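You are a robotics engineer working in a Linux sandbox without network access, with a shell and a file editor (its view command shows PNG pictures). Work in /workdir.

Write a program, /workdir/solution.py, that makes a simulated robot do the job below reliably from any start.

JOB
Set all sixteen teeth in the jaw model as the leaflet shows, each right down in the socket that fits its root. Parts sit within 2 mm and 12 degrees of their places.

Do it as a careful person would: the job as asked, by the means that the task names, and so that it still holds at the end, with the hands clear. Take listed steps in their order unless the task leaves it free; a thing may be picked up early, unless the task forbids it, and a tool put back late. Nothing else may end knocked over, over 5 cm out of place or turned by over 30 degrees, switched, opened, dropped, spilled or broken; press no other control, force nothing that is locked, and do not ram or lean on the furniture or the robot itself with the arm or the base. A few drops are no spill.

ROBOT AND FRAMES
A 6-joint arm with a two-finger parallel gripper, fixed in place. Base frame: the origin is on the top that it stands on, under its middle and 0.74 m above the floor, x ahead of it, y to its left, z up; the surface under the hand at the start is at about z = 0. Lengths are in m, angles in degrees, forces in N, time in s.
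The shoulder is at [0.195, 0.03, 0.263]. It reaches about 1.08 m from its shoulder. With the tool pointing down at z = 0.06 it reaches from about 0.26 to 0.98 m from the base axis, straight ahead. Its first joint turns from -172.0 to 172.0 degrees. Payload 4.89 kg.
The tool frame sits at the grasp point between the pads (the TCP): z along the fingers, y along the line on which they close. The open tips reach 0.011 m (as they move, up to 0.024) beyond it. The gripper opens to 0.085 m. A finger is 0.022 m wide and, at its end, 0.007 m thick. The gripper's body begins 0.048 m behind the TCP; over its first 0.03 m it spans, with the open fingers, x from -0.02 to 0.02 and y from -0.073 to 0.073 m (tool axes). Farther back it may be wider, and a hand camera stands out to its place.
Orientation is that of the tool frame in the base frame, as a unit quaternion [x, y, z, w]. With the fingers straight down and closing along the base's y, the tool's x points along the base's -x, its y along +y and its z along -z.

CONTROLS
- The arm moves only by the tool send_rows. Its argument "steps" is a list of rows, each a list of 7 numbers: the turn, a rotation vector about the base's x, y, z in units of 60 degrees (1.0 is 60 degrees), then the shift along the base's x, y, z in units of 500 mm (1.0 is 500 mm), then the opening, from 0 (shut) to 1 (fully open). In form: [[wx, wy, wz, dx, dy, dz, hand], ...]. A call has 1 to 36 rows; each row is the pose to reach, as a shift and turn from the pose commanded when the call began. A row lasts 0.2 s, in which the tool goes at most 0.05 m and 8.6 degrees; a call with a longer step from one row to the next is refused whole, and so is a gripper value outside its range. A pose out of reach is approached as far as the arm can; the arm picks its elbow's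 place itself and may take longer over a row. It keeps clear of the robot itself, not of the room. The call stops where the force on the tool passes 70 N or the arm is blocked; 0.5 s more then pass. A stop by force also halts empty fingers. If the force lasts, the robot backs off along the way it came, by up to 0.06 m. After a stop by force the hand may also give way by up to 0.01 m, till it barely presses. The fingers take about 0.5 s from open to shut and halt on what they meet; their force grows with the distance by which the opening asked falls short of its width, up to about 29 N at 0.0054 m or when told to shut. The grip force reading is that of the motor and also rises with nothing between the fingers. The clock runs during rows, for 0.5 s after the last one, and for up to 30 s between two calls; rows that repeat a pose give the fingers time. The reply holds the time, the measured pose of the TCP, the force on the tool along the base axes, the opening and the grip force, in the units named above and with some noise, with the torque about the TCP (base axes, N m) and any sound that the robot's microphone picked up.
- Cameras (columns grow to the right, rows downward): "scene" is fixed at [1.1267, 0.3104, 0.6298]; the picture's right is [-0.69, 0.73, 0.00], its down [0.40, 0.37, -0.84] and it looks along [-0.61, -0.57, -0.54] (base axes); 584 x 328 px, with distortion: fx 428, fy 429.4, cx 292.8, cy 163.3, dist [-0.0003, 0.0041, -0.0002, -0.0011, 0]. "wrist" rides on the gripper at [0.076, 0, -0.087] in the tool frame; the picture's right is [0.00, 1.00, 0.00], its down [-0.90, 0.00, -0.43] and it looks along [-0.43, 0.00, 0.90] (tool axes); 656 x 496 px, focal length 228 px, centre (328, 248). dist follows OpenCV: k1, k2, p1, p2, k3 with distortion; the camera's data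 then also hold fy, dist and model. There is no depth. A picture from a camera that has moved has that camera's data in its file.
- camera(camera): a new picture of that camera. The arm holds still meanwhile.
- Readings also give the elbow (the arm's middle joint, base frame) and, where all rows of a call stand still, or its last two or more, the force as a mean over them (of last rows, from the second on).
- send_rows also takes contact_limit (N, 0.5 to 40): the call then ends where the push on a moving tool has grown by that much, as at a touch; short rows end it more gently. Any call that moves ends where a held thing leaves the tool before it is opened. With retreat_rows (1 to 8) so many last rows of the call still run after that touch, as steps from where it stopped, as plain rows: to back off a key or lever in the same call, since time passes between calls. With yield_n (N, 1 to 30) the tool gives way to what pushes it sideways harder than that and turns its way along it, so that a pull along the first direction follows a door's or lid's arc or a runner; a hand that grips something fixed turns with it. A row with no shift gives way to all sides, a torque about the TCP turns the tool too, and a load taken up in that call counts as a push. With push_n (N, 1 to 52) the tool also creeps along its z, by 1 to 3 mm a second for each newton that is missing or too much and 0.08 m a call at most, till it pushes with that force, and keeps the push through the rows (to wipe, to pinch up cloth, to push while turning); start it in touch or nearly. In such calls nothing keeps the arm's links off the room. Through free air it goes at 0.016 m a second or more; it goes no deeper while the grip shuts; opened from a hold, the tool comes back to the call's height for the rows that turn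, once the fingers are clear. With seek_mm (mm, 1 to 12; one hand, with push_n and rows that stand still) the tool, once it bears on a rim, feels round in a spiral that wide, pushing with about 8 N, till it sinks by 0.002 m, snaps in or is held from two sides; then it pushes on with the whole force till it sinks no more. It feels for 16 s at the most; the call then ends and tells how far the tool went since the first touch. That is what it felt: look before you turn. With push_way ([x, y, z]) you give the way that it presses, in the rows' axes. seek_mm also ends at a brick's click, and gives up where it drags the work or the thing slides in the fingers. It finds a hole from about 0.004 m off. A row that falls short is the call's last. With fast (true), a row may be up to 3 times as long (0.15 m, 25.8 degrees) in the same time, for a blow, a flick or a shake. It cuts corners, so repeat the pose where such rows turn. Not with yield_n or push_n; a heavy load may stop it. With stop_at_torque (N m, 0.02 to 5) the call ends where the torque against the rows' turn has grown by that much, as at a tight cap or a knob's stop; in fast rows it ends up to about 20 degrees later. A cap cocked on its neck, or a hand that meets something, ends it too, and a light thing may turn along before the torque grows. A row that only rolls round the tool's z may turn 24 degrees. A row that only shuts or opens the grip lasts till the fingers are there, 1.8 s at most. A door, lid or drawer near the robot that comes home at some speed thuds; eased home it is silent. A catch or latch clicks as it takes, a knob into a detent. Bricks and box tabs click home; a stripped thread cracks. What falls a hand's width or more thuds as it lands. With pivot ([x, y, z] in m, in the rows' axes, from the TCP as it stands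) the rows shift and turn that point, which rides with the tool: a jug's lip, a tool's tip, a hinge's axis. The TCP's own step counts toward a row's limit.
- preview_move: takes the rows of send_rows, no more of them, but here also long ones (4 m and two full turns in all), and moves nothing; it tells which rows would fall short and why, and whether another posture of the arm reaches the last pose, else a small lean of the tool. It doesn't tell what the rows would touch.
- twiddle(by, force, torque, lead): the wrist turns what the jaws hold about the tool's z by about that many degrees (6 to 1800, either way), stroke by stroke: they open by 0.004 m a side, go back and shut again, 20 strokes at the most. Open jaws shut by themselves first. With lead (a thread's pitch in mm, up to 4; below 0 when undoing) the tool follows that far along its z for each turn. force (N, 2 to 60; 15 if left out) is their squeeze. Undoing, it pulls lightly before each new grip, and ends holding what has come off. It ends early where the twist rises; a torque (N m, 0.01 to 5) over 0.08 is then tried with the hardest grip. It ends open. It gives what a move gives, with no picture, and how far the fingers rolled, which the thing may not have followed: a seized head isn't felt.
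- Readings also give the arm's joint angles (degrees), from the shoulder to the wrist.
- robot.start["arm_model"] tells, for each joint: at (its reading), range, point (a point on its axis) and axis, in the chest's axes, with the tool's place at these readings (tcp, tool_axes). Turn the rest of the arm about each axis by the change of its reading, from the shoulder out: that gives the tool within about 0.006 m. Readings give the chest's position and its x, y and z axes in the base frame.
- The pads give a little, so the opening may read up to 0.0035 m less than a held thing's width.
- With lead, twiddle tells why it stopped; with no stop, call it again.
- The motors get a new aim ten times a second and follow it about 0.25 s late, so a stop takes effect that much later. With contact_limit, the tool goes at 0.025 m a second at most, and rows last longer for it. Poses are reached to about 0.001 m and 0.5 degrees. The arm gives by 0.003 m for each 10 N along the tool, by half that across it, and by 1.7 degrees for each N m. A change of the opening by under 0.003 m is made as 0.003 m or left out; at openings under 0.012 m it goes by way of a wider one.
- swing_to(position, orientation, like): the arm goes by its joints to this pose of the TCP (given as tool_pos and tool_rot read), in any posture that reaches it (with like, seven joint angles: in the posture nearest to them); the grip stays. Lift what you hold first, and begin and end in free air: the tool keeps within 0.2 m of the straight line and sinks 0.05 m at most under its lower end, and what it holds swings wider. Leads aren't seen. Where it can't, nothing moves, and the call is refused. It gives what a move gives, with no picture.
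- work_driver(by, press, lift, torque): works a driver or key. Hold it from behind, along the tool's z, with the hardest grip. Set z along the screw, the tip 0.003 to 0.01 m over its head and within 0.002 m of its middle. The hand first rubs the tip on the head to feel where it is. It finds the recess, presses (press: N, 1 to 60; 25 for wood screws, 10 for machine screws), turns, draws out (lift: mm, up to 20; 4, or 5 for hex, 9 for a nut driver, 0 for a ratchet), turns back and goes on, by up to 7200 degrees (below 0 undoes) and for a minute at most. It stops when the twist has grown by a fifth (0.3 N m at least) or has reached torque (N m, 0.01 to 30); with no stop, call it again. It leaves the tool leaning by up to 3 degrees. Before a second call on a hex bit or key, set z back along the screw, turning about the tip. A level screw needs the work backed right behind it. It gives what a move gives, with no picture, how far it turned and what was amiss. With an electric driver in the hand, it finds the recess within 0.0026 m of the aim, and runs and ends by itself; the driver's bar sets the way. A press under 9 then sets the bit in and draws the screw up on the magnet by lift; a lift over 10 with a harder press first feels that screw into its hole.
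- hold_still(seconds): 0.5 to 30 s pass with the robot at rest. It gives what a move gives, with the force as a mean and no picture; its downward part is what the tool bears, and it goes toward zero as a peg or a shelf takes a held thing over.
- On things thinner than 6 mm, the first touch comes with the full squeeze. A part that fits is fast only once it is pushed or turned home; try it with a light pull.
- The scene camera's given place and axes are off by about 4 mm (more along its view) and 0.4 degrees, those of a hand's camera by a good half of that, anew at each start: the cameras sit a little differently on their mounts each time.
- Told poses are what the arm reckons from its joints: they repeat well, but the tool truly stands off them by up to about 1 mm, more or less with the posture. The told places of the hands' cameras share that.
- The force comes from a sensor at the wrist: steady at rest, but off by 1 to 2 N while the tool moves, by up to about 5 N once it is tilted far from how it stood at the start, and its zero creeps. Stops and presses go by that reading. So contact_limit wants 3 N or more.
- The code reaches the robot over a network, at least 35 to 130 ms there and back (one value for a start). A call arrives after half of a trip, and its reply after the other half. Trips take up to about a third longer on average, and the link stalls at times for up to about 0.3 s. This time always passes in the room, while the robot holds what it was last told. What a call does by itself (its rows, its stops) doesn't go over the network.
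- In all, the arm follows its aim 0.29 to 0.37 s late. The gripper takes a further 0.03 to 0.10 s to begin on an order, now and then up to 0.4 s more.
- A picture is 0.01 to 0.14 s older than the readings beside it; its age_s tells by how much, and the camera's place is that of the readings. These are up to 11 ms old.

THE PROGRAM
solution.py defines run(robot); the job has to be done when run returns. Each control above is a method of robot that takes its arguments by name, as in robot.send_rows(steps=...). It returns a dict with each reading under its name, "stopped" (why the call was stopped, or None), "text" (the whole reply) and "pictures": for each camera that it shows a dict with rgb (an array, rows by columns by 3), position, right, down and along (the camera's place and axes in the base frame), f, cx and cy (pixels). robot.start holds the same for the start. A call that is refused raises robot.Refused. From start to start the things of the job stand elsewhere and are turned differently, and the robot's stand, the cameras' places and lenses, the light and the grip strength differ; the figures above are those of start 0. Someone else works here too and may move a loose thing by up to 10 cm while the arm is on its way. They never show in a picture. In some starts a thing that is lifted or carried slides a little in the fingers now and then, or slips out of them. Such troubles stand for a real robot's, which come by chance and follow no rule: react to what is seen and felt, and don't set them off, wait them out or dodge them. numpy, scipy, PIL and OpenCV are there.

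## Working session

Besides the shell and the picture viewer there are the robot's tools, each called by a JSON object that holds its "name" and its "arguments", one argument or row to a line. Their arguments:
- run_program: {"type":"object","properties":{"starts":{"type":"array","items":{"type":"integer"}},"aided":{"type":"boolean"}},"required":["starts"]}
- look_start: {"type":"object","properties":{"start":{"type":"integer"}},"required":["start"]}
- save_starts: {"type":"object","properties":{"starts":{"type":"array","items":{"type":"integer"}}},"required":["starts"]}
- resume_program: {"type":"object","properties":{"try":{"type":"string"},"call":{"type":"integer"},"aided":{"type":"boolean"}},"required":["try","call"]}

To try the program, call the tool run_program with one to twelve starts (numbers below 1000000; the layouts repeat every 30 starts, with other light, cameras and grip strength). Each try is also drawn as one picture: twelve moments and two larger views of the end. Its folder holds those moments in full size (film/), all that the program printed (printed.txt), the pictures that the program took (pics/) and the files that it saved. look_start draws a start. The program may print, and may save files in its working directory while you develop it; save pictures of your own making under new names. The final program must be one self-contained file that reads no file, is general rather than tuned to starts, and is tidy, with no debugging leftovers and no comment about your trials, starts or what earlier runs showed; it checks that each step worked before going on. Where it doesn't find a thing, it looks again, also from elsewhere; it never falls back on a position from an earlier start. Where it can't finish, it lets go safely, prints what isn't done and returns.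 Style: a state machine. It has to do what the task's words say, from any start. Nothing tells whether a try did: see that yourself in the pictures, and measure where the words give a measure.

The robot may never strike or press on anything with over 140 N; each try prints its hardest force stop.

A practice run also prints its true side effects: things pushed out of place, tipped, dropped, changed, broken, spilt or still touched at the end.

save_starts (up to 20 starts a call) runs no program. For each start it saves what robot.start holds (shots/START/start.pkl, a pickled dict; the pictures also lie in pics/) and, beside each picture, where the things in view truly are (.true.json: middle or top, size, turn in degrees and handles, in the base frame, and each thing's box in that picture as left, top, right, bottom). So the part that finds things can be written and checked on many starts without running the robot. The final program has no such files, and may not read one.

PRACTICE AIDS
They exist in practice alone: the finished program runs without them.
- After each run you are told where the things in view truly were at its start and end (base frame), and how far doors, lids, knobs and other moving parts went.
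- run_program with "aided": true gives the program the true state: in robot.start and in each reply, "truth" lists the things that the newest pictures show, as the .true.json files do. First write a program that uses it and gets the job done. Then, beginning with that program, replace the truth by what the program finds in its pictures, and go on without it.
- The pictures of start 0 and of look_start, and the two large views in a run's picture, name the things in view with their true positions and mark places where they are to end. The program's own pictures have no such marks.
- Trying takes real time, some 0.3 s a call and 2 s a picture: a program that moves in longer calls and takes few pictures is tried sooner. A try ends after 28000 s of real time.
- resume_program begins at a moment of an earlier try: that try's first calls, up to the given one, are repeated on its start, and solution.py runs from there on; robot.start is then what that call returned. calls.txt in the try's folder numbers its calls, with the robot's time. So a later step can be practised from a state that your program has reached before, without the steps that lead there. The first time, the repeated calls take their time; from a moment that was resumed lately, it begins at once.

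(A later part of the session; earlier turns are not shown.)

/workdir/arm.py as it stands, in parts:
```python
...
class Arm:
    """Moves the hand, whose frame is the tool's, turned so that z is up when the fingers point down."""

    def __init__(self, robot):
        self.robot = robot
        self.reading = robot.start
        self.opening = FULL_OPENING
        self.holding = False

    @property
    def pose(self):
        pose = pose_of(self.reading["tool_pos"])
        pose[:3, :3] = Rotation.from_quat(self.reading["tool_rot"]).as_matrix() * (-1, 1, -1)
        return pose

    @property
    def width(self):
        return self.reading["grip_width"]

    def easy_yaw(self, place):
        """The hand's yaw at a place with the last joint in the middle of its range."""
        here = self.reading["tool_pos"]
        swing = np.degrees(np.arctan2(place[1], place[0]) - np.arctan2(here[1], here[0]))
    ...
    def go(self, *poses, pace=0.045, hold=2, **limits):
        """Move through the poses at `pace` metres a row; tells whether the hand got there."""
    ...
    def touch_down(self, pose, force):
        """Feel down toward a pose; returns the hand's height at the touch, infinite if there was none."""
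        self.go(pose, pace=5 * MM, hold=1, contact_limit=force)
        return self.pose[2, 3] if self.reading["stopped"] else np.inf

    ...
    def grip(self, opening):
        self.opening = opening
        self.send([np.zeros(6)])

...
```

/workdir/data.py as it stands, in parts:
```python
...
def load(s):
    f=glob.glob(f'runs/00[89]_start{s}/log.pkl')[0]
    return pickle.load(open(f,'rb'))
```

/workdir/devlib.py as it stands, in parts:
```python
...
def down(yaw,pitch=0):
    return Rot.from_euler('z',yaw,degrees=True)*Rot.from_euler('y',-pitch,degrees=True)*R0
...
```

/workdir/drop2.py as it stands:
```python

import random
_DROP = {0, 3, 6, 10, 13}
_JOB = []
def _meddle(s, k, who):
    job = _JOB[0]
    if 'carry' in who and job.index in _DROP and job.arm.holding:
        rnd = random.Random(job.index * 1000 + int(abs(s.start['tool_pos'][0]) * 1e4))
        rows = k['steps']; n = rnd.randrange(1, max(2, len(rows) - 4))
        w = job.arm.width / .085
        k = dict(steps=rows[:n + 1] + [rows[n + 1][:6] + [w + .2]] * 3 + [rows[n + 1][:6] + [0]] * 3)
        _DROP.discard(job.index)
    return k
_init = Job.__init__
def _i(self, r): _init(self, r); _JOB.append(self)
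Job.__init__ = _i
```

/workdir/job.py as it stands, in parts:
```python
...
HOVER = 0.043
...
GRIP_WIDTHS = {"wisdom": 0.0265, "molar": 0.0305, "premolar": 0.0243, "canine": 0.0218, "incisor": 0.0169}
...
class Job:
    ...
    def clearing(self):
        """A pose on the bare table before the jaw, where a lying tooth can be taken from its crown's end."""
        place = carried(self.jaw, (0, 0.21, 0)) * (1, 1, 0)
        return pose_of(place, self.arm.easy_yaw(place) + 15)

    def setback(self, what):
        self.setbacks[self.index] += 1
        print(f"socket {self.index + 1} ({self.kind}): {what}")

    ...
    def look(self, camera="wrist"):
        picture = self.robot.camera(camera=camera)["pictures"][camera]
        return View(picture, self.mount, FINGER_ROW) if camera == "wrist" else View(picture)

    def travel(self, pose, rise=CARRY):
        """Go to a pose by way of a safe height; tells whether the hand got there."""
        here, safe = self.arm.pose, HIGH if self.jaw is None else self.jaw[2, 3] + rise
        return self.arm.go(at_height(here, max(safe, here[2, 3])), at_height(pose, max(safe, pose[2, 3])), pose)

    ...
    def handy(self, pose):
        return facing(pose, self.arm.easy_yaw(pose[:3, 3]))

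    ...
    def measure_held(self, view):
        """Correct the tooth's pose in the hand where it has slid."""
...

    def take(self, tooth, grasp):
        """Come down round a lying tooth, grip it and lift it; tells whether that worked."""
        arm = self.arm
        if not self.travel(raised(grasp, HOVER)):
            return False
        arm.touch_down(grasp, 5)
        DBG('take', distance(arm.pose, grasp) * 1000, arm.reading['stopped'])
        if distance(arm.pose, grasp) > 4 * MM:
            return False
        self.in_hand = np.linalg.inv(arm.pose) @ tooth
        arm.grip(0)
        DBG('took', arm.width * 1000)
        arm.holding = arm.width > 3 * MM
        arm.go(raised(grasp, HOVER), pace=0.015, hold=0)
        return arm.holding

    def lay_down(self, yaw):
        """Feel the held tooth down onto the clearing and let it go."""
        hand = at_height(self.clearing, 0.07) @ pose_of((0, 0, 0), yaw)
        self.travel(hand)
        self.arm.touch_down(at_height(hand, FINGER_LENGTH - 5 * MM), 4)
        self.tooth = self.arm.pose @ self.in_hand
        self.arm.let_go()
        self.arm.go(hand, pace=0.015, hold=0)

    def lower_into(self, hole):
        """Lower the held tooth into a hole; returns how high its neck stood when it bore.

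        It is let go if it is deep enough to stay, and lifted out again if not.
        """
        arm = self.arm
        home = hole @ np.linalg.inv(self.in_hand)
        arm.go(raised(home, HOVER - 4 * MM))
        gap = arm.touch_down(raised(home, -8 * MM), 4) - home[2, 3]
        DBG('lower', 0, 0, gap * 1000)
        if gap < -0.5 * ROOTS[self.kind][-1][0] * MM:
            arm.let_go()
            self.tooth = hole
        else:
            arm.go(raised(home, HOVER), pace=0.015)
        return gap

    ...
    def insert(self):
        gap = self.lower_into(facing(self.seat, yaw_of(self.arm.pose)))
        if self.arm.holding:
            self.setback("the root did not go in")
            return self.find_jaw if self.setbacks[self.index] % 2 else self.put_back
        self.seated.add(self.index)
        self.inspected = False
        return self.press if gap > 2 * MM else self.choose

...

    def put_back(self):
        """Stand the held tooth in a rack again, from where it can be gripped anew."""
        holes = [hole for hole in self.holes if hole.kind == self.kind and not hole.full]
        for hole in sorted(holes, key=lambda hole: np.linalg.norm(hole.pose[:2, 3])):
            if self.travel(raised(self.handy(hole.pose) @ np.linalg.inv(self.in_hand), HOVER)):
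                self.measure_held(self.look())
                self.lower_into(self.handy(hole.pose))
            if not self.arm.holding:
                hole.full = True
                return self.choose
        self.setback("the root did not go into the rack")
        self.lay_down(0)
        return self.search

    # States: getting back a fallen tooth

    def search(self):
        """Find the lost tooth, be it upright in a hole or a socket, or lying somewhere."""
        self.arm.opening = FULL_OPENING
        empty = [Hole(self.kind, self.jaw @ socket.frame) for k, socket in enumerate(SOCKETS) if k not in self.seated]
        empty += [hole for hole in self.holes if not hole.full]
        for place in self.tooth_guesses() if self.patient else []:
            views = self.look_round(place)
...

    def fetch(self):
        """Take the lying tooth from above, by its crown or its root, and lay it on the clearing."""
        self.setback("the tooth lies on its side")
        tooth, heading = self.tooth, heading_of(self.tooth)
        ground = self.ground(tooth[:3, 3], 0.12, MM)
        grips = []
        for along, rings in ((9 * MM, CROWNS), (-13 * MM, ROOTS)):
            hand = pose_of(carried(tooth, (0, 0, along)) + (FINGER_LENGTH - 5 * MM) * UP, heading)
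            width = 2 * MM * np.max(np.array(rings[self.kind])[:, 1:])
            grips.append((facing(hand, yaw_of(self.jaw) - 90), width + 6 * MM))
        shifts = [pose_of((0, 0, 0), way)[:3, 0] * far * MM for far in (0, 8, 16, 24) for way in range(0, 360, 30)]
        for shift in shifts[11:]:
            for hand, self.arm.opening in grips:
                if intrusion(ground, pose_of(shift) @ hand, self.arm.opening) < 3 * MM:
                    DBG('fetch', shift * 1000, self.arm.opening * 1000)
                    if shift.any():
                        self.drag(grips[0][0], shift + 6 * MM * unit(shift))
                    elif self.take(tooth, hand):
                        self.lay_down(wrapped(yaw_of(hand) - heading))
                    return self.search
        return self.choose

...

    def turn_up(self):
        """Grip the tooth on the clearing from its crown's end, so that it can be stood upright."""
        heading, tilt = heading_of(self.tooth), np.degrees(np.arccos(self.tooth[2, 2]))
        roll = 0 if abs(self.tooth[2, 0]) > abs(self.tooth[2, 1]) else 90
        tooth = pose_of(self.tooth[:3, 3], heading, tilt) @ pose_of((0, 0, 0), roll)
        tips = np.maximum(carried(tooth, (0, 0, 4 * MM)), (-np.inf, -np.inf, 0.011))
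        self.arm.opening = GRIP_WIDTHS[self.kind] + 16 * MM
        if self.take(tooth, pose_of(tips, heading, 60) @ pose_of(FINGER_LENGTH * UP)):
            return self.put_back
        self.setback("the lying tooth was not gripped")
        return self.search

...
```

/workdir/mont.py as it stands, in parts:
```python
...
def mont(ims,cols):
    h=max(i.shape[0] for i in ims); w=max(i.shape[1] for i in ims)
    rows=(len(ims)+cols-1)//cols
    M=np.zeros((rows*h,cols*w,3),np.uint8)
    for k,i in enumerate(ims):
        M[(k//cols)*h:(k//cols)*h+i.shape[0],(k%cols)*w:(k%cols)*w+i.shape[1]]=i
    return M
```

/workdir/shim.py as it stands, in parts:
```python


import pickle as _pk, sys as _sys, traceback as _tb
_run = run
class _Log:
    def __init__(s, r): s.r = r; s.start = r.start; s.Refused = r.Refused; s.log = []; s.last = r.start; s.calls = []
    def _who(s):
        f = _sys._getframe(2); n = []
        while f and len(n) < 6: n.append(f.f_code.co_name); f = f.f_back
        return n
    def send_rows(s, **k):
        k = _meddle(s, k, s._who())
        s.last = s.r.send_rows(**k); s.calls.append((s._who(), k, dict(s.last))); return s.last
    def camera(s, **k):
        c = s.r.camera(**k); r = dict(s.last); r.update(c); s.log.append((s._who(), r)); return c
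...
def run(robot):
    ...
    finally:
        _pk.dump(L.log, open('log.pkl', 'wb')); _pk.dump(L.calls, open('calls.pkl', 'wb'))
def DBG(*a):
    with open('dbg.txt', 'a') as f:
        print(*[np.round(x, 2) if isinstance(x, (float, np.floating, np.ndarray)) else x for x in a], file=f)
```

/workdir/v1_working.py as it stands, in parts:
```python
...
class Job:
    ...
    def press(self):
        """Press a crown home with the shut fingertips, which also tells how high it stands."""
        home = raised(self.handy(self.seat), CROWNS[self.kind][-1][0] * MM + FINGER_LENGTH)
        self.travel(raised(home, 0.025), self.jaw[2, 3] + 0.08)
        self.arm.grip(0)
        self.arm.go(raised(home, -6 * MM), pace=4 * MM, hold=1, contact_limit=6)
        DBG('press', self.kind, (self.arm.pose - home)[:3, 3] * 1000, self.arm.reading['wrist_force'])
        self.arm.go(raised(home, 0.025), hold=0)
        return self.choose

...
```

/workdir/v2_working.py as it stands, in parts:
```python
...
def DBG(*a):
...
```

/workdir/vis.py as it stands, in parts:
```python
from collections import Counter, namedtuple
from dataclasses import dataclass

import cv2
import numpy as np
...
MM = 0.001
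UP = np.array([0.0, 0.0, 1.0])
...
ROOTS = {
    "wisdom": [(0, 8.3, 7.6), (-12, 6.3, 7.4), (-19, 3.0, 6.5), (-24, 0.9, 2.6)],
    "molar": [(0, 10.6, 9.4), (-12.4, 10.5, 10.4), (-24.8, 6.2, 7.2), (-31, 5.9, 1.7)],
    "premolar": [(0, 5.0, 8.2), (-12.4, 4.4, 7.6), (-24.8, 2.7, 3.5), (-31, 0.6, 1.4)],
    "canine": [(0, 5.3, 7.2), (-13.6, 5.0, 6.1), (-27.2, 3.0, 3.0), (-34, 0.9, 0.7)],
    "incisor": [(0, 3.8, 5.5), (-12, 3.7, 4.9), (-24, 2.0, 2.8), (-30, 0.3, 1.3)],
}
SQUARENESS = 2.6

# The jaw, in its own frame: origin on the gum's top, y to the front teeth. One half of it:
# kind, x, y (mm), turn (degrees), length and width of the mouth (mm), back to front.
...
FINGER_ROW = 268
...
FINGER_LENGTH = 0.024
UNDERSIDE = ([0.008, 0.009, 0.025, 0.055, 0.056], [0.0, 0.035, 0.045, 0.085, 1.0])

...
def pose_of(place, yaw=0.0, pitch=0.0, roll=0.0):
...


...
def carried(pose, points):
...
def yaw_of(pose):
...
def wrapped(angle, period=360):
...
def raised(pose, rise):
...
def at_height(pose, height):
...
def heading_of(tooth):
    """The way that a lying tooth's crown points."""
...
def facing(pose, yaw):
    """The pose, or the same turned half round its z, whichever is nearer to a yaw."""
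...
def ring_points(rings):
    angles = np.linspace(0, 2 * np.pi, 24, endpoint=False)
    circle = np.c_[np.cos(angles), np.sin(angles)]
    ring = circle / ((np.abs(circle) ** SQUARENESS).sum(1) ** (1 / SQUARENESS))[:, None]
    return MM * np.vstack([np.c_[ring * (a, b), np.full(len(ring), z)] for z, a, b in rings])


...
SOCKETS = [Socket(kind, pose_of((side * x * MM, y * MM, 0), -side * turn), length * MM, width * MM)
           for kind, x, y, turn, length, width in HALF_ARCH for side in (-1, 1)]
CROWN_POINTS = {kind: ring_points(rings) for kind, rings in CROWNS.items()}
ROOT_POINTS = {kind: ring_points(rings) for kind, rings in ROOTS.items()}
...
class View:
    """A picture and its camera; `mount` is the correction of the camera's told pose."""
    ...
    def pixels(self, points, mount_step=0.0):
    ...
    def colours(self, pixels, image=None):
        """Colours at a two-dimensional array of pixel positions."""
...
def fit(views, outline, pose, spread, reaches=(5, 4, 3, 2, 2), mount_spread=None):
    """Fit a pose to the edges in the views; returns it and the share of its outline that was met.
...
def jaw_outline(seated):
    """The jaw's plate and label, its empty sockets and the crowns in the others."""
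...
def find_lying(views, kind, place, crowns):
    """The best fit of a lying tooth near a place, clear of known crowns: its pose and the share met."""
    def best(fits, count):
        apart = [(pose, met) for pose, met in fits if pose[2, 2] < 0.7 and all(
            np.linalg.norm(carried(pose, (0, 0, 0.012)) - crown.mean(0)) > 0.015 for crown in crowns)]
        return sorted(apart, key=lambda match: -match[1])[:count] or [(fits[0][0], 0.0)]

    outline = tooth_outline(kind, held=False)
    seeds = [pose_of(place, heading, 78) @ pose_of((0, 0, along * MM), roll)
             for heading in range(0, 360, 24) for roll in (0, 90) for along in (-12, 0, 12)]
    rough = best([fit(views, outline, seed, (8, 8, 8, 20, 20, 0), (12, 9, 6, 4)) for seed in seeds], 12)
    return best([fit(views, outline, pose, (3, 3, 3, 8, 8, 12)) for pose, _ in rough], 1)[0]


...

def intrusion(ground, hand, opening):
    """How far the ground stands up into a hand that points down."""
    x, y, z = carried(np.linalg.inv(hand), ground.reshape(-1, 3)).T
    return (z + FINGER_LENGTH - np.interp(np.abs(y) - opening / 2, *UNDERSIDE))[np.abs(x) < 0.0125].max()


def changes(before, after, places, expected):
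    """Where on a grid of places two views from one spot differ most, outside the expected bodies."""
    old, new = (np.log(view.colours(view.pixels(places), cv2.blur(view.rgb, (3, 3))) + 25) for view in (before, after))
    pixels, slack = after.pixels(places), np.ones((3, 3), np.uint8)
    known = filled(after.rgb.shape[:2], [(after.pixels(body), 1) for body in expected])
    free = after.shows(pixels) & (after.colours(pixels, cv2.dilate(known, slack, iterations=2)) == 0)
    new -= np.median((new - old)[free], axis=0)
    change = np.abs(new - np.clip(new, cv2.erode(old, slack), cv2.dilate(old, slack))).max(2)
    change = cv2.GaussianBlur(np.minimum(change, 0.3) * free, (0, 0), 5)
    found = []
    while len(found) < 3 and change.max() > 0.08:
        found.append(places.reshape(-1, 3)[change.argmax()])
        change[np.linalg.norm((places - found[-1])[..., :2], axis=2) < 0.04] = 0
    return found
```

```bash
cd /workdir && cat > rdbg.py <<'E'
import sys,re
run,start=sys.argv[1:3]; want=[int(a) for a in sys.argv[3:]]
k=0; on=False
for l in open(f'runs/{run}_start{start}/dbg.txt'):
    w=l.split()
    if w[0]=='state':
        k=int(w[2]); 
        if w[1]=='search': on=True
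        continue
    if k in want and w[0] in('upright','lying','fetch','take','took','lower','held','press','grip'):
        l=re.sub(r'(\d)\.\d+(?=[ \]])',lambda m:m.group(0) if m.group(1)=='0' and len(m.group(0))>2 else m.group(1),l.rstrip())
        print(k,re.sub(r' +',' ',l)[:110])
E
echo S3; python rdbg.py 019 3 0 3 6 10; echo S11; python rdbg.py 019 11 3
```

```text
S3
0 grip 26.4
0 upright [ 410.93 -267 52] 0.06
0 lying [ 410.93 -267 52] 0.3 [ 420.69 -267 47] 0.67 73 [-0.96 0.06]
0 lying [ 478 -328 18] 0.73 [ 471 -318 20.6 ] -26 74 [0.12 0.96]
0 fetch [8. 0. 0.] 22.6
0 lying [ 492 -322 22] 0.51 [ 484 -323 26] 169 122 [0.1 0.84]
0 lying [ 478 -328 18] 0.79 [ 470.38 -318 20.07] -24 70.31 [0.11 0.94]
0 fetch [ 0. -0. 0.] 33.4
0 take 0.83 None
0 took 27.5
0 lying [617 -88 13] 0.82 [609 -87 11] -10.91 70.63 [0.12 0.94]
0 take 0.44 None
0 took 26.7
0 held 0.42 0.53
0 lower 0 0 1.88
0 grip 26.4
0 held 0.83 0.99
0 lower 0 0 -0.15
3 grip 29.9
3 upright [ 825. -333 52] 0.07
3 lying [ 825. -333 52] 0.28 [ 814 -339 38] -1 85 [0.02 1. ]
3 lying [ 768 -372 18] 0.45 [ 770.64 -385 7] 94 46 [-0.72 -0.04]
3 lying [ 776 -332 18] 0.74 [ 768 -329 57] -83 144 [0.3 0.49]
3 fetch [ 0. -0. 0.] 38.8
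3 take 0.42 None
3 took 34.5
3 lying [618 -88 42] 0.64 [616 -94 36] 69 50.59 [-0.69 -0.36]
3 fetch [ 0. -0. 0.] 38.8
3 take 0.83 None
3 took 31.9
3 lying [617 -88 41] 0.87 [615 -84 48] -55 152 [-0.42 -0.19]
3 fetch [ 0. -0. 0.] 38.8
3 take 0.6 None
3 took 32.5
3 lying [617 -88 41] 0.68 [616 -82 47] -78 135 [-0.05 0.7 ]
3 fetch [ 0. -0. 0.] 38.8
3 take 0.53 None
3 took 32.5
3 lying [617 -88 42] 0.76 [618 -83 47] -93 143 [-0.59 0.02]
3 fetch [ 0. -0. 0.] 38.8
3 take 0.27 None
3 took 30.4
3 lying [618 -88 40.55] 0.65 [619 -83 47] -102 136 [-0.04 0.69]
3 fetch [ 0. -0. 0.] 38.8
3 take 0.49 None
3 took 32.5
3 lying [618 -88 41] 0.69 [619 -83 47] -93 139 [-0.65 0.01]
3 fetch [ 0. -0. 0.] 38.8
3 take 0.47 None
3 took 30.7
6 grip 24.4
6 upright [ 411 -201 52] 0.1
6 lying [ 411 -201 52] 0.31 [ 421 -192 44] 49 71 [-0.15 0.94]
6 lying [618 -84 10. ] 0.45 [609 -94 32 ] 71 47 [-0.06 0.73]
6 lying [ 616 -124 10. ] 0.28 [ 618 -100.91 40.63] 61 97 [0.04 0.99]
6 lying [ 468 -280.62 18] 0.91 [ 462 -270.79 17] -59 76 [-0.97 -0.09]
6 fetch [8. 0. 0.] 30.4
6 lying [ 480.87 -277 19] 0.91 [ 461 -269 17] -58 76 [-0.96 0.18]
6 fetch [8. 0. 0.] 30.4
6 lying [ 479 -276 19 ] 0.41 [ 463 -278 24 ] 168 152 [-0.44 0.15]
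6 lying [618 -84 10. ] 0.41 [611 -92 36] 71 50.72 [-0.68 0.37]
6 lying [ 616 -124 10. ] 0.25 [ 618 -101 35 ] 125 90.94 [-0.15 0.99]
6 lying [ 462 -284 18] 0.89 [ 456 -270.01 16] -65 77 [-0.97 0.01]
6 fetch [16. 0. 0.] 30.4
6 lying [ 481 -277 18] 0.91 [ 465 -266 19 ] -73 77 [0.67 0.71]
6 fetch [ 0. -0. 0.] 30.4
6 take 22 stopped in row 7: the force on the tool changed by as much as was asked; the commanded pose now lies o
6 lying [ 467 -273 20.95] 0.89 [ 465 -266 18] -73 76 [0.74 0.63]
6 fetch [ 0. -0. 0.] 30.4
6 take 22 stopped in row 7: the force on the tool changed by as much as was asked; the commanded pose now lies o
6 lying [ 467 -273 20.26] 0.88 [ 465 -266 17 ] -73 75 [-0.96 -0.09]
6 fetch [8. 0. 0.] 30.4
6 lying [ 481 -274 19] 0.35 [ 466 -281 19] 121 90.71 [0.01 1. ]
6 lying [618 -82 10. ] 0.4 [611 -92 36] 71 50.03 [-0.69 0.34]
6 lying [ 616 -122 10. ] 0.31 [617 -98 34] 120.92 68 [-0.38 0.85]
6 lying [ 462 -280.62 18] 0.88 [ 459 -267 16 ] -82 76 [-0.97 0.06]
6 fetch [8. 0. 0.] 30.4
10 grip 22.0
10 upright [ 334 -333 52] 0.13
10 lying [ 334 -333 52] 0.25 [ 334 -340.93 46] -94 78 [-0.26 0.95]
10 lying [618 -82 10. ] 0.36 [627 -88 27] 160.78 51 [0.36 0.69]
10 lying [ 470.47 -284 18] 0.72 [ 463 -271 21] -81 70.96 [-0.9 0.3]
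10 fetch [8. 0. 0.] 27.8
10 lying [ 478 -278 24] 0.68 [ 464 -269 23] -81 69 [-0.9 0.25]
10 fetch [8. 0. 0.] 27.8
10 lying [ 479 -276 25] 0.34 [ 471 -276 23] 172 93 [-0.99 0.13]
10 lying [618 -84 10. ] 0.33 [626 -87 24] 163 46 [0.28 0.67]
10 lying [ 616 -124 10. ] 0.25 [ 619 -104 44] 71 102 [-0.05 0.97]
10 lying [ 462 -278 18] 0.71 [ 460.04 -266 22 ] -86 69 [-0.89 0.27]
10 fetch [8. 0. 0.] 27.8
10 lying [ 474 -274 25] 0.69 [ 461 -266 21] -83 70.37 [-0.92 0.18]
10 fetch [8. 0. 0.] 27.8
10 lying [ 476 -274 24] 0.67 [ 461 -264 22] -85 70.06 [-0.89 0.31]
10 fetch [8. 0. 0.] 27.8
10 lying [ 475 -272 25] 0.67 [ 462 -263 22] -84 70.08 [-0.89 0.29]
10 fetch [8. 0. 0.] 27.8
10 lying [ 476 -270.99 25] 0.65 [ 460.66 -262 23] -87 69 [-0.9 0.25]
10 fetch [8. 0. 0.] 27.8
S11
3 grip 30.0
3 upright [ 823 -332 52 ] 0.17
3 lying [ 823 -332 52 ] 0.29 [ 813 -323 56] 138 55 [-0.81 -0.15]
3 lying [ 758 -337 18 ] 0.45 [ 760.65 -343 15] 168 71 [-0.95 -0.01]
3 lying [ 760.82 -297 18 ] 0.47 [ 764 -315 20.39] -174 65 [-0.67 0.61]
3 lying [ 794 -319 54 ] 0.31 [ 785 -321 29] 156 92 [0.05 1. ]
3 lying [ 780.82 -323 18 ] 0.73 [ 763 -320.38 21] 144 68 [-0.93 0.08]
3 fetch [8. 0. 0.] 38.8
3 lying [ 771 -316 24] 0.72 [ 765 -320.49 22] 141 68 [-0.92 0.09]
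3 fetch [6 4. 0. ] 38.8
3 lying [ 771 -308 25 ] 0.41 [ 761 -329 28] -138 109 [0.16 0.93]
3 lying [ 758 -357 18 ] 0.5 [ 753 -341 26] 81 89 [0.05 1. ]
3 lying [ 756 -317 18 ] 0.66 [ 762 -339 21] 138 63 [-0.9 -0.01]
3 fetch [-4. 6 0. ] 27.2
3 lying [ 750.1 -323 25] 0.76 [ 767 -339 22] 142 71 [-0.95 0.06]
3 fetch [-8. 0. 0.] 27.2
3 lying [ 747 -335 25] 0.77 [ 767 -343 22] 141 70.33 [-0.94 -0.07]
3 fetch [-8. 0. 0.] 27.2
3 lying [ 747 -338 24] 0.45 [ 757 -339 19] 45 60.36 [-0.85 -0.17]
3 lying [ 760.82 -353 18 ] 0.48 [ 760.98 -342 16] 81 74 [-0.96 0.08]
3 lying [ 764 -313 18 ] 0.49 [ 758 -329 20.57] -50.1 61 [-0.8 -0.36]
3 upright [ 704 -313 74 ] 0.08
3 upright [ 704 -313 74 ] 0.1
3 lying [ 704 -313 74 ] 0.28 [ 699 -311 73] -39 57 [-0.83 0.15]
3 lying [ 782 -343 18 ] 0.75 [ 768 -340.09 22] 135 69 [-0.93 0.07]
3 fetch [-8. 0. 0.] 27.2
3 lying [ 749 -334 24] 0.46 [ 756 -336 20.41] 19 62 [-0.89 -0.07]
3 lying [ 760.82 -355 18 ] 0.49 [ 762 -342 21 ] 80.95 72 [-0.93 0.19]
3 lying [ 764 -315 18 ] 0.48 [ 757 -327 25] -41 85 [-0.99 -0.07]
3 upright [ 704 -311 74 ] 0.06
3 upright [ 704 -311 74 ] 0.11
3 lying [ 704 -311 74 ] 0.28 [ 700.52 -313. 68] -40.43 68 [-0.93 0.04]
3 lying [ 782 -341 18 ] 0.7 [ 769 -339 22] 133 69 [-0.94 0.04]
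3 fetch [-12. 20.78 0. ] 27.2
```

```bash
cd /workdir && python rdbg.py 019 7 10 | head -32; cat > t17.py <<'E'
import pickle,sys,numpy as np,cv2
exec(open('vis.py').read()); from mont import mont
ims=[]
for st,c,pick in (('3',(.468,-.278,.018),None),('11',(.772,-.33,.02),None),('7',(.617,-.088,.01),None)):
    L=pickle.load(open(f'runs/019_start{st}/log.pkl','rb'))
    V=[View(r['pictures']['wrist']) for w,r in L if 'look_round' in w][1::3]
    V=[v for v in V if np.linalg.norm((v.told[:3,3]-c-(0,.076,0))[:2])<.03]
    V=V[-7:] if st=='7' else V[:7]
    for v in V+[None]*(7-len(V)):
        if v is None: ims.append(np.zeros((270,270,3),'u1')); continue
        u,w=v.pixels(np.array(c)).astype(int); h=54
        im=cv2.copyMakeBorder(v.rgb.astype('u1')[...,::-1],h,h,h,h,0)[w:w+2*h,u:u+2*h]
        ims.append(cv2.resize(im,(270,270),interpolation=cv2.INTER_CUBIC))
cv2.imwrite('v/a.png',mont(ims,7))
E
python t17.py
```

```text
10 grip 22.1
10 upright [ 338 -333 52] 0.09
10 lying [ 338 -333 52] 0.29 [ 338 -337 28] -95 159 [-0.3 0.18]
10 lying [ 481 -235 18] 0.79 [ 477 -248 18] 89 82 [0.12 0.98]
10 fetch [ 0. -0. 0.] 27.8
10 take 7 stopped in row 9: the force on the tool changed by as much as was asked; the commanded pose now lies on
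10 lying [ 477 -240.85 19] 0.77 [ 475 -249 17] 89 82 [0.14 0.98]
10 fetch [ 0. -0. 0.] 27.8
10 take 0.49 None
10 took 20.8
10 lying [612 -87 9] 0.96 [604 -86 11] -11 84 [-0.86 0.51]
10 take 0.43 None
10 took 20.4
10 held 0.56 0.89
10 lower 0 0 15.25
10 grip 19.9
10 held 0.63 3.45
10 lower 0 0 23.54
10 held 0.65 0.83
10 lower 0 0 2.14
10 grip 19.9
10 held 0.64 3.47
10 lower 0 0 23.73
10 held 0.53 1.59
10 lower 0 0 24.95
10 held 0.67 1.84
10 lower 0 0 1.47
10 grip 19.9
10 held 0.71 4.13
10 lower 0 0 22.29
10 held 0.55 1.87
10 lower 0 0 24.29
```

View /workdir/v/a.png

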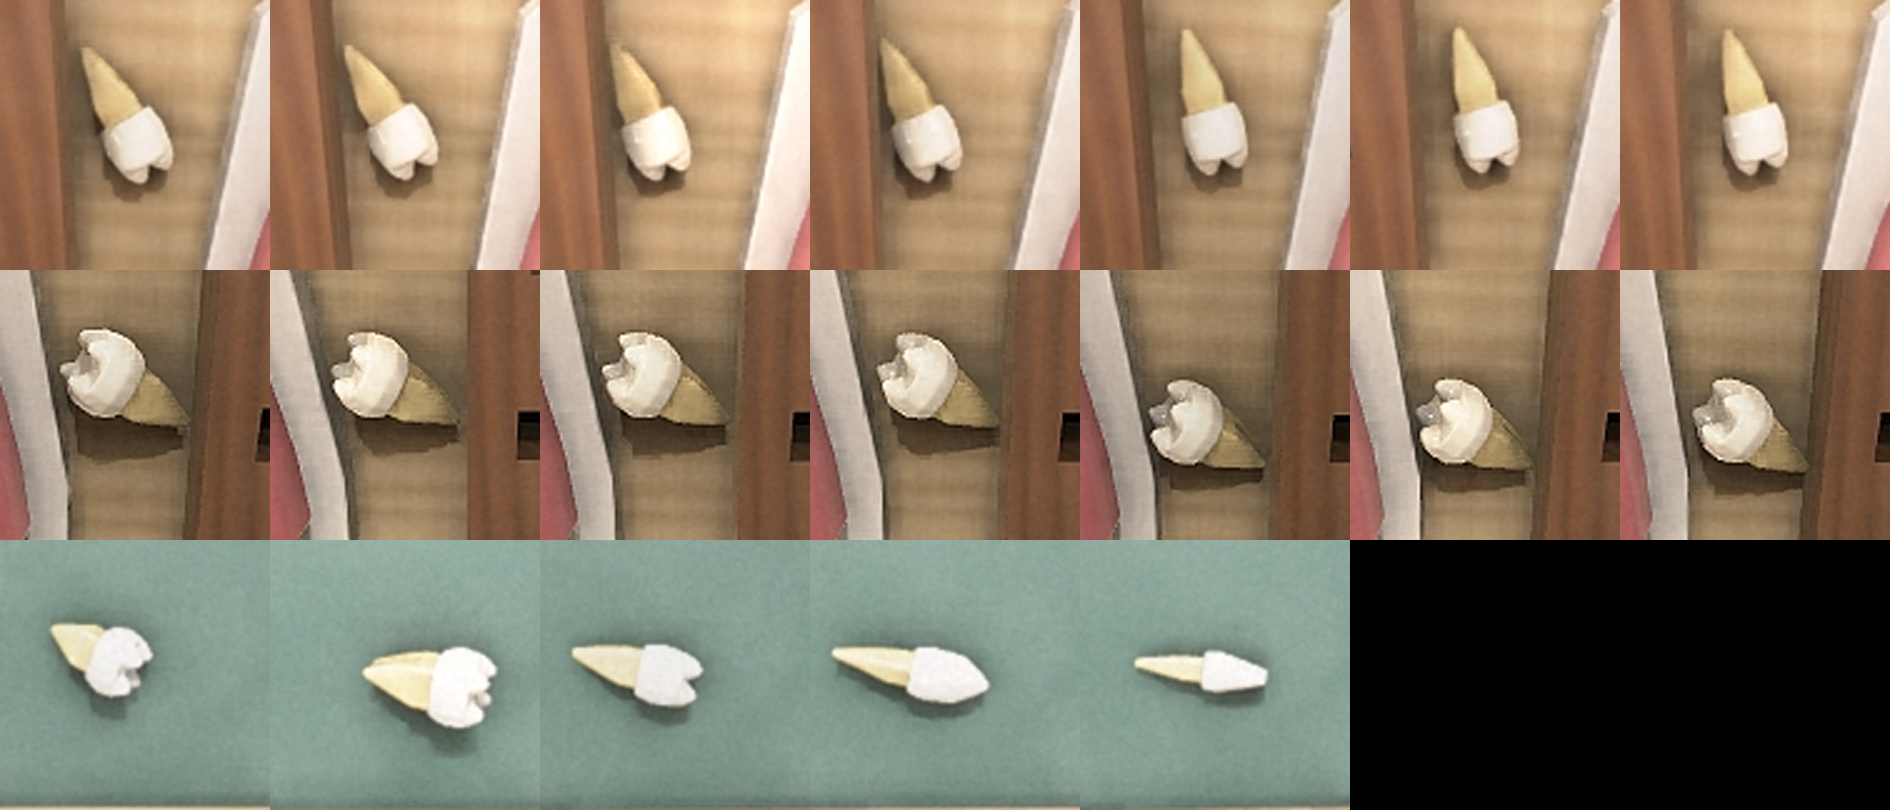

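```bash
cd /workdir && cat > t18.py <<'E'
import pickle,sys,numpy as np,cv2
exec(open('vis.py').read()); from mont import mont
L=pickle.load(open('runs/019_start3/log.pkl','rb'))
r=[r for w,r in L if w[1]=='pick'][0]; print(r['grip_width'])
v=View(r['pictures']['wrist'])
H=pose_of(r['tool_pos']); H[:3,:3]=Rotation.from_quat(r['tool_rot']).as_matrix()*(-1,1,-1)
# rectify on the plane x=-0.011 (finger side facing the camera)
ys=np.arange(-80,80,.125)*MM; zs=np.arange(50,-32,-.125)*MM
Y,Z=np.meshgrid(ys,zs); P=np.dstack([np.full(Y.shape,-.011),Y,Z])
im=v.colours(v.pixels(carried(H,P))); im=np.clip((im/255)**.6*255,0,255).astype('u1')[...,::-1].copy()
for y in range(-80,80,10): cv2.line(im,((y+80)*8,0),((y+80)*8,8),(0,0,255)); cv2.putText(im,str(y),((y+80)*8,22),0,.4,(0,0,255))
for z in range(-30,50,10): cv2.line(im,(0,(50-z)*8),(1280,(50-z)*8),(0,255,255)); cv2.putText(im,str(z),(2,(50-z)*8),0,.4,(0,0,255))
cv2.imwrite('v/a.png',im)
C=pickle.load(open('runs/019_start3/calls.pkl','rb'))
for w,k,r in C:
    if 'take' in w and r['stopped']: print(r['tool_pos'],r['wrist_force'],r['moment'],r['grip_width'])
E
python t18.py
```

```text
0.0423
[0.468, -0.2748, 0.0622] [0.4, -0.5, 1.6] [0.09, 0.08, -0.03] 0.0304
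[0.4679, -0.2751, 0.0624] [0.1, -0.2, 1.2] [-0.02, 0.04, 0.01] 0.0307
```

View /workdir/v/a.png

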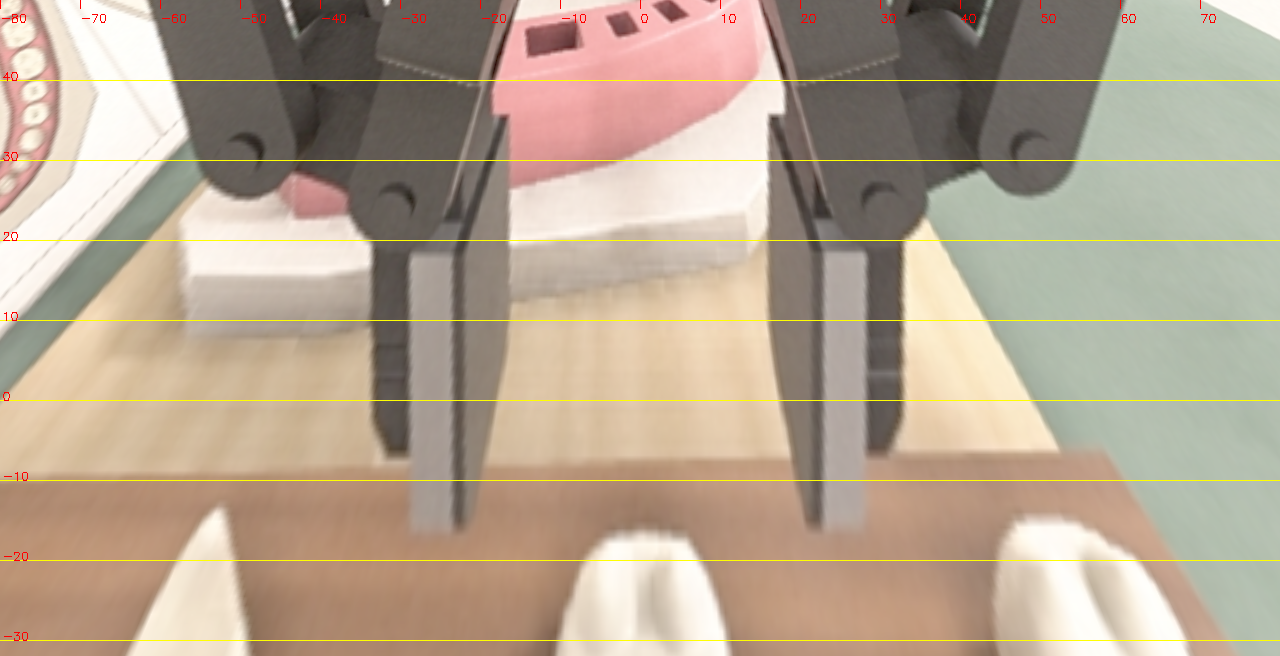

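```bash
cd /workdir && python - <<'E'
v=open('vis.py').read()
v=v.replace('UNDERSIDE = ([0.008, 0.009, 0.025, 0.055, 0.056], [0.0, 0.035, 0.045, 0.085, 1.0])','UNDERSIDE = ([0.007, 0.008, 0.014, 0.015, 0.035, 0.055, 0.056], [0, 0.011, 0.011, 0.040, 0.042, 0.085, 1])')
v=v.replace('''    seeds = [pose_of(place, heading, 78) @ pose_of((0, 0, along * MM), roll)
             for heading in range(0, 360, 24) for roll in (0, 90) for along in (-12, 0, 12)]
''','''    necks = [place] + [carried(pose_of(place, way), (0.018, 0, 0)) for way in range(0, 360, 60)]
    seeds = [pose_of(neck, heading, tilt) @ pose_of((0, 0, 0), roll) for neck in necks
             for heading in range(0, 360, 30) for tilt, roll in ((78, 0), (78, 90), (180, 0))]
''')
a=v.index("def intrusion("); b=v.index("def changes(")
v=v[:a]+'''def grips_from_above(kind, tooth):
    """Ways to grip a lying tooth, from across to lengthwise: the fingertips' pose and the opening."""
    body = carried(tooth, np.vstack([np.linspace(rings[:-RING], rings[RING:], 6).reshape(-1, 3)
                                     for rings in (CROWN_POINTS[kind], ROOT_POINTS[kind])]))
    for turn, along, aside in product(sorted(range(-75, 91, 15), key=abs), (9, -13), (0, -5, 5)):
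        tips = pose_of(carried(tooth, (0, 0, along * MM)), heading_of(tooth) + turn) @ pose_of((aside * MM, 0, 0))
        between = carried(np.linalg.inv(tips), body)
        _, y, z = between[np.abs(between[:, 0]) < 0.011].T
        low = max(min(z[y.argmin()], z[y.argmax()]) - 5 * MM, z.min())
        yield tips @ pose_of((0, (y.min() + y.max()) / 2, low)), np.ptp(y) + 6 * MM


def intrusion(ground, tips, opening):
    """How far the ground stands up into a hand that points down."""
    x, y, z = carried(np.linalg.inv(tips), ground.reshape(-1, 3)).T
    return (z - np.interp(np.abs(y) - opening / 2, *UNDERSIDE))[np.abs(x) < 0.013].max()


def finger_length(opening):
    """How far the tips reach beyond the grasp point; they draw back on an arc as they open."""
    return FINGER_LENGTH - 9.9 * (opening / 2 - 0.006) ** 2


'''+v[b:]
v=v.replace("np.linspace(0, 2 * np.pi, 24, endpoint=False)","np.linspace(0, 2 * np.pi, RING, endpoint=False)").replace("SQUARENESS = 2.6\n","SQUARENESS = 2.6\nRING = 24\n")
v=v.replace("from dataclasses import dataclass\n","from dataclasses import dataclass\nfrom itertools import product\n")
open('vis.py','w').write(v)

j=open('job.py').read()
a=j.index("    def fetch(self):"); b=j.index("    def turn_up(self):")
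j=j[:a]+'''    def fetch(self):
        """Take the fallen tooth from above where the fingers find room, and lay it on the clearing."""
        self.setback("the tooth has fallen over")
        tooth, margin = self.tooth, MM * self.setbacks[self.index]
        ground = self.ground(tooth[:3, 3], 0.12, MM)
        tips, opening = min(grips_from_above(self.kind, tooth),
                            key=lambda grip: max(intrusion(ground, grip[0], grip[1] + 2 * margin), 3 * MM))
        grasp = facing(raised(tips, finger_length(opening)), yaw_of(self.jaw) - 90)
        DBG('fetch', wrapped(yaw_of(tips) - heading_of(tooth)), opening * 1000, intrusion(ground, tips, opening + 2 * margin) * 1000, tips[:3, 3] * 1000)
        if self.take(tooth, grasp, opening):
            on_its_cusps = tooth[2, 2] < -0.6
            self.lay_down(*((180, 50) if on_its_cusps else (yaw_of(grasp) - heading_of(tooth), 0)))
        return self.search

'''+j[b:]
j=j.replace('''        self.arm.opening = GRIP_WIDTHS[self.kind] + 16 * MM
        if self.take(tooth, pose_of(tips, heading, 60) @ pose_of(FINGER_LENGTH * UP)):
''','''        grasp = pose_of(tips, heading, 60) @ pose_of(FINGER_LENGTH * UP)
        if self.take(tooth, grasp, GRIP_WIDTHS[self.kind] + 16 * MM):
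''')
j=j.replace('''    def take(self, tooth, grasp):''','''    def take(self, tooth, grasp, opening):''').replace('''        arm = self.arm
        if not self.travel(raised(grasp, HOVER)):
            return False
''','''        arm = self.arm
        arm.opening = opening
        if not self.travel(raised(grasp, HOVER)):
            return False
''')
j=j.replace('''    def lay_down(self, yaw):
        """Feel the held tooth down onto the clearing and let it go."""
        hand = at_height(self.clearing, 0.07) @ pose_of((0, 0, 0), yaw)
        self.travel(hand)
        self.arm.touch_down(at_height(hand, FINGER_LENGTH - 5 * MM), 4)
''','''    def lay_down(self, yaw=0, pitch=0):
        """Feel the held tooth down onto the clearing and let it go."""
        hand = self.clearing @ pose_of((0, 0, 0.075), yaw, pitch)
        self.travel(hand)
        self.arm.touch_down(at_height(hand, 0.01), 4)
''').replace("self.lay_down(0)","self.lay_down()")
j=j.replace('''    def lower_into(self, hole):
        """Lower the held tooth into a hole; returns how high its neck stood when it bore.

        It is let go if it is deep enough to stay, and lifted out again if not.
        """''','''    def lower_into(self, hole, most):
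        """Lower the held tooth into a hole; returns how high its neck stood when it bore.

        It is let go if that is less than `most`, and lifted out again if not.
        """''').replace("if gap < -0.5 * ROOTS[self.kind][-1][0] * MM:","if gap < most:")
j=j.replace('''        gap = self.lower_into(facing(self.seat, yaw_of(self.arm.pose)))
''','''        half_root = -0.5 * ROOTS[self.kind][-1][0] * MM
        gap = self.lower_into(facing(self.seat, yaw_of(self.arm.pose)), half_root)
''')
a=j.index("    def put_back(self):"); b=j.index("    # States: getting back")
j=j[:a]+'''    def put_back(self):
        """Stand the held tooth in a rack again, if need be a quarter turned, to be gripped anew."""
        holes = sorted((hole for hole in self.holes if hole.kind == self.kind and not hole.full),
                       key=lambda hole: np.linalg.norm(hole.pose[:2, 3]))
        for hole, turn in product(holes[:2], (0, 90)):
            place = self.handy(hole.pose) @ pose_of((0, 0, 0), -turn)
            if self.travel(raised(place @ np.linalg.inv(self.in_hand), HOVER)):
                self.measure_held(self.look())
                self.lower_into(place, 4 * MM)
            if not self.arm.holding:
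                hole.full = True
                return self.choose
        self.setback("the root did not go into the rack")
        self.lay_down()
        return self.search

'''+j[b:]
open('job.py','w').write(j)
E
for s in 7 11; do grep -A1 -B3 "state put_back" runs/019_start$s/dbg.txt | grep -v state | head -0; awk '/state put_back/{f=1} /^lower/&&f{print FILENAME, $0; f=0}' runs/019_start$s/dbg.txt | cut -c6-; done
cat > t19.py <<'E'
# offline: refit every search triple of a run
import pickle,sys,time,numpy as np,cv2,re
exec(open('vis.py').read()); np.set_printoptions(suppress=True,precision=2)
st,idx=sys.argv[2],int(sys.argv[3]); d=f'runs/{sys.argv[1]}_start{st}'
L=pickle.load(open(d+'/log.pkl','rb'))
m=np.zeros(6); JV=[View(r['pictures']['wrist'],m,FINGER_ROW) for w,r in L if 'survey_jaw' in w][:5]
fit(JV,jaw_outline(set()),pose_of((.617,-.298,.065)),(20,20,20,0,0,5),(10,8,6,5,4,3,2,2),(3,3,4,.3,.3,.3))
V=[View(r['pictures']['wrist'],m,FINGER_ROW) for w,r in L if 'look_round' in w]
n=0;k=0;last=None
for l in open(d+'/dbg.txt'):
    w=l.split()
    if w[0]=='state': k=int(w[2])
    if w[0] in('upright','lying'):
        x=[float(a) for a in re.findall(r'-?\d+\.?\d*',l)]
        if last!=x[:3]: n+=1
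        last=x[:3] if w[0]=='upright' else None
        if w[0]=='lying' and k==idx:
            t=time.time(); p,met=find_lying(V[3*n-3:3*n],SOCKETS[k].kind,np.array(x[:3])*MM,[])
            print(np.round(x[:3]),x[3],'->',round(met,2),(p[:3,3]*1000).round(),round(heading_of(p)),round(np.degrees(np.arccos(p[2,2]))),round(time.time()-t,1))
E
python t19.py 019 11 3 | head -12; python t19.py 019 3 3 | head -6
```

```text
019_start7/dbg.txt lower 0 0 0.84
019_start7/dbg.txt lower 0 0 14.99
019_start7/dbg.txt lower 0 0 0.59
019_start7/dbg.txt lower 0 0 15.25
019_start7/dbg.txt lower 0 0 2.14
019_start7/dbg.txt lower 0 0 1.47
019_start7/dbg.txt lower 0 0 2.69
019_start7/dbg.txt lower 0 0 0.49
019_start11/dbg.txt lower 0 0 0.4
019_start11/dbg.txt lower 0 0 12.68
019_start11/dbg.txt lower 0 0 0.69
019_start11/dbg.txt lower 0 0 -0.09
[ 824. -333.   52.] 0.29 -> 0.3 [ 814. -329.   35.] 0 85 3.2
[ 759. -338.   18.] 0.45 -> 0.73 [ 764. -320.   21.] 148 70 3.2
[ 761. -298.   18.] 0.47 -> 0.77 [ 764. -320.   22.] 145 70 3.1
[ 795. -320.   54.] 0.31 -> 0.76 [ 763. -320.   21.] 145 67 3.3
[ 781. -324.   18.] 0.73 -> 0.73 [ 764. -320.   22.] 145 69 3.1
[ 772. -316.   25.] 0.72 -> 0.71 [ 765. -321.   22.] 142 69 3.1
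[ 772. -309.   25.] 0.41 -> 0.66 [ 757. -333.   33.] -123 164 3.1
[ 759. -358.   18.] 0.5 -> 0.73 [ 764. -340.   22.] 144 67 3.0
[ 757. -318.   18.] 0.66 -> 0.76 [ 764. -340.   22.] 143 69 3.0
[ 750. -323.   25.] 0.76 -> 0.76 [ 767. -340.   22.] 142 72 3.0
[ 747. -335.   25.] 0.77 -> 0.78 [ 767. -344.   22.] 142 70 3.0
[ 747. -339.   25.] 0.45 -> 0.73 [ 768. -340.   20.] 134 66 3.0
[ 825. -333.   53.] 0.28 -> 0.31 [ 820. -335.   54.] -99 159 3.4
[ 768. -373.   19.] 0.45 -> 0.44 [ 770. -375.   17.] -88 132 3.3
[ 776. -333.   19.] 0.74 -> 1.0 [ 770. -333.   58.] -102 164 3.3
[618. -88.  42.] 0.64 -> 1.0 [619. -87.  49.] -95 166 3.4
[617. -88.  42.] 0.87 -> 1.0 [618. -86.  49.] -90 164 3.3
[618. -89.  41.] 0.68 -> 1.0 [617. -86.  49.] -76 163 3.4
```

```bash
cd /workdir && python rdbg.py 019 7 3 | tail -9; python rdbg.py 019 11 6 | tail -9; python - <<'E'
import pickle
for s in (7,11):
    C=pickle.load(open(f'/workdir/runs/019_start{s}/calls.pkl','rb'))
    for w,k,r in C:
        if 'put_back' in w and 'touch_down' in w: print(s,r['tool_pos'],r['wrist_force'],r['moment'],r['grip_width'])
E
```

```text
3 took 18.4
3 lying [637 -89 16] 0.79 [631 -90.53 15] -6 71 [-0.94 0.13]
3 take 0.67 None
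3 took 30.7
3 held 0.58 2.05
3 lower 0 0 14.99
3 grip 30.0
3 held 0.88 1.7
3 lower 0 0 1.0
6 took 22.0
6 lying [616 -88 11] 0.94 [608 -86 10.03] -13 86 [0.38 0.92]
6 take 0.81 None
6 took 22.4
6 held 0.65 1.79
6 lower 0 0 12.68
6 grip 24.4
6 held 0.75 1.7
6 lower 0 0 1.0
7 [0.4097, -0.2623, 0.0735] [-0.2, 0.1, 2.3] [0.02, 0.02, -0.02] 0.0271
7 [0.4061, -0.3988, 0.0859] [1.0, 0.7, 0.1] [-0.07, 0.13, -0.02] 0.0307
7 [0.4068, -0.2016, 0.0724] [0.8, 1.0, 0.5] [-0.15, 0.14, -0.04] 0.0244
7 [0.328, -0.3346, 0.0857] [3.1, 1.0, 1.0] [-0.15, 0.24, -0.07] 0.0204
7 [0.3382, -0.3344, 0.0721] [1.0, -0.2, 1.0] [-0.06, 0.09, -0.12] 0.0199
7 [0.3396, -0.3349, 0.0717] [0.9, -0.2, 2.0] [0.01, 0.1, -0.01] 0.0199
7 [0.3369, -0.3324, 0.0717] [0.5, -0.1, 1.5] [0.01, 0.02, -0.01] 0.0199
7 [0.3984, -0.3338, 0.072] [2.2, 0.8, 0.3] [-0.1, 0.3, -0.07] 0.0156
11 [0.4079, -0.267, 0.0731] [0.3, 0.0, 0.8] [-0.03, 0.02, 0.02] 0.0268
11 [0.408, -0.1891, 0.0834] [1.0, 0.1, 2.2] [0.04, 0.15, -0.15] 0.022
11 [0.3202, -0.333, 0.0715] [1.1, -0.1, 2.1] [-0.01, 0.21, 0.01] 0.0216
11 [0.3964, -0.3334, 0.0713] [-0.6, -0.1, 1.8] [-0.04, -0.01, 0.02] 0.016
```

```bash
cd /workdir && python - <<'E'
j=open('job.py').read()
j=j.replace('''        for hole, turn in product(holes[:2], (0, 90)):
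''','''        for hole, (turn, most) in product(holes[:2], ((0, 4 * MM), (90, 4 * MM), (0, self.half_root))):
''').replace("self.lower_into(place, 4 * MM)","self.lower_into(place, most)")
j=j.replace('''        half_root = -0.5 * ROOTS[self.kind][-1][0] * MM
        gap = self.lower_into(facing(self.seat, yaw_of(self.arm.pose)), half_root)
''','''        gap = self.lower_into(facing(self.seat, yaw_of(self.arm.pose)), self.half_root)
''')
j=j.replace('''    @property
    def patient(self):''','''    @property
    def half_root(self):
        return -0.5 * ROOTS[self.kind][-1][0] * MM

    @property
    def patient(self):''')
open('job.py','w').write(j)
s=open('shim.py').read()
s=s.replace("def DBG(*a):","""_print = print
def print(*a, **k):
    if 'file' in k or not str(a[0]).startswith('socket'): _print(*a, **k)
    else: DBG('SETBACK', *a)
def DBG(*a):""")
open('shim.py','w').write(s)
E
cat > sb.py <<'E'
import sys,glob,re,collections
for d in sorted(glob.glob(f'runs/{sys.argv[1]}_start*')):
    S=collections.OrderedDict()
    for l in open(d+'/dbg.txt'):
        m=re.match(r'SETBACK socket (\d+) \((\w+)\): (.*)',l)
        if m: S.setdefault(f'{int(m[1])-1}{m[2][:3]}',[]).append({'the tooth slipped out of the fingers':'slip','the tooth has fallen over':'F'}.get(m[3],m[3].replace('the ','')))
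    print(d[14:],'; '.join(k+': '+','.join(v) for k,v in S.items()))
E
cat vis.py arm.py job.py shim.py drop2.py > solution.py
```

```text
(no output)
```

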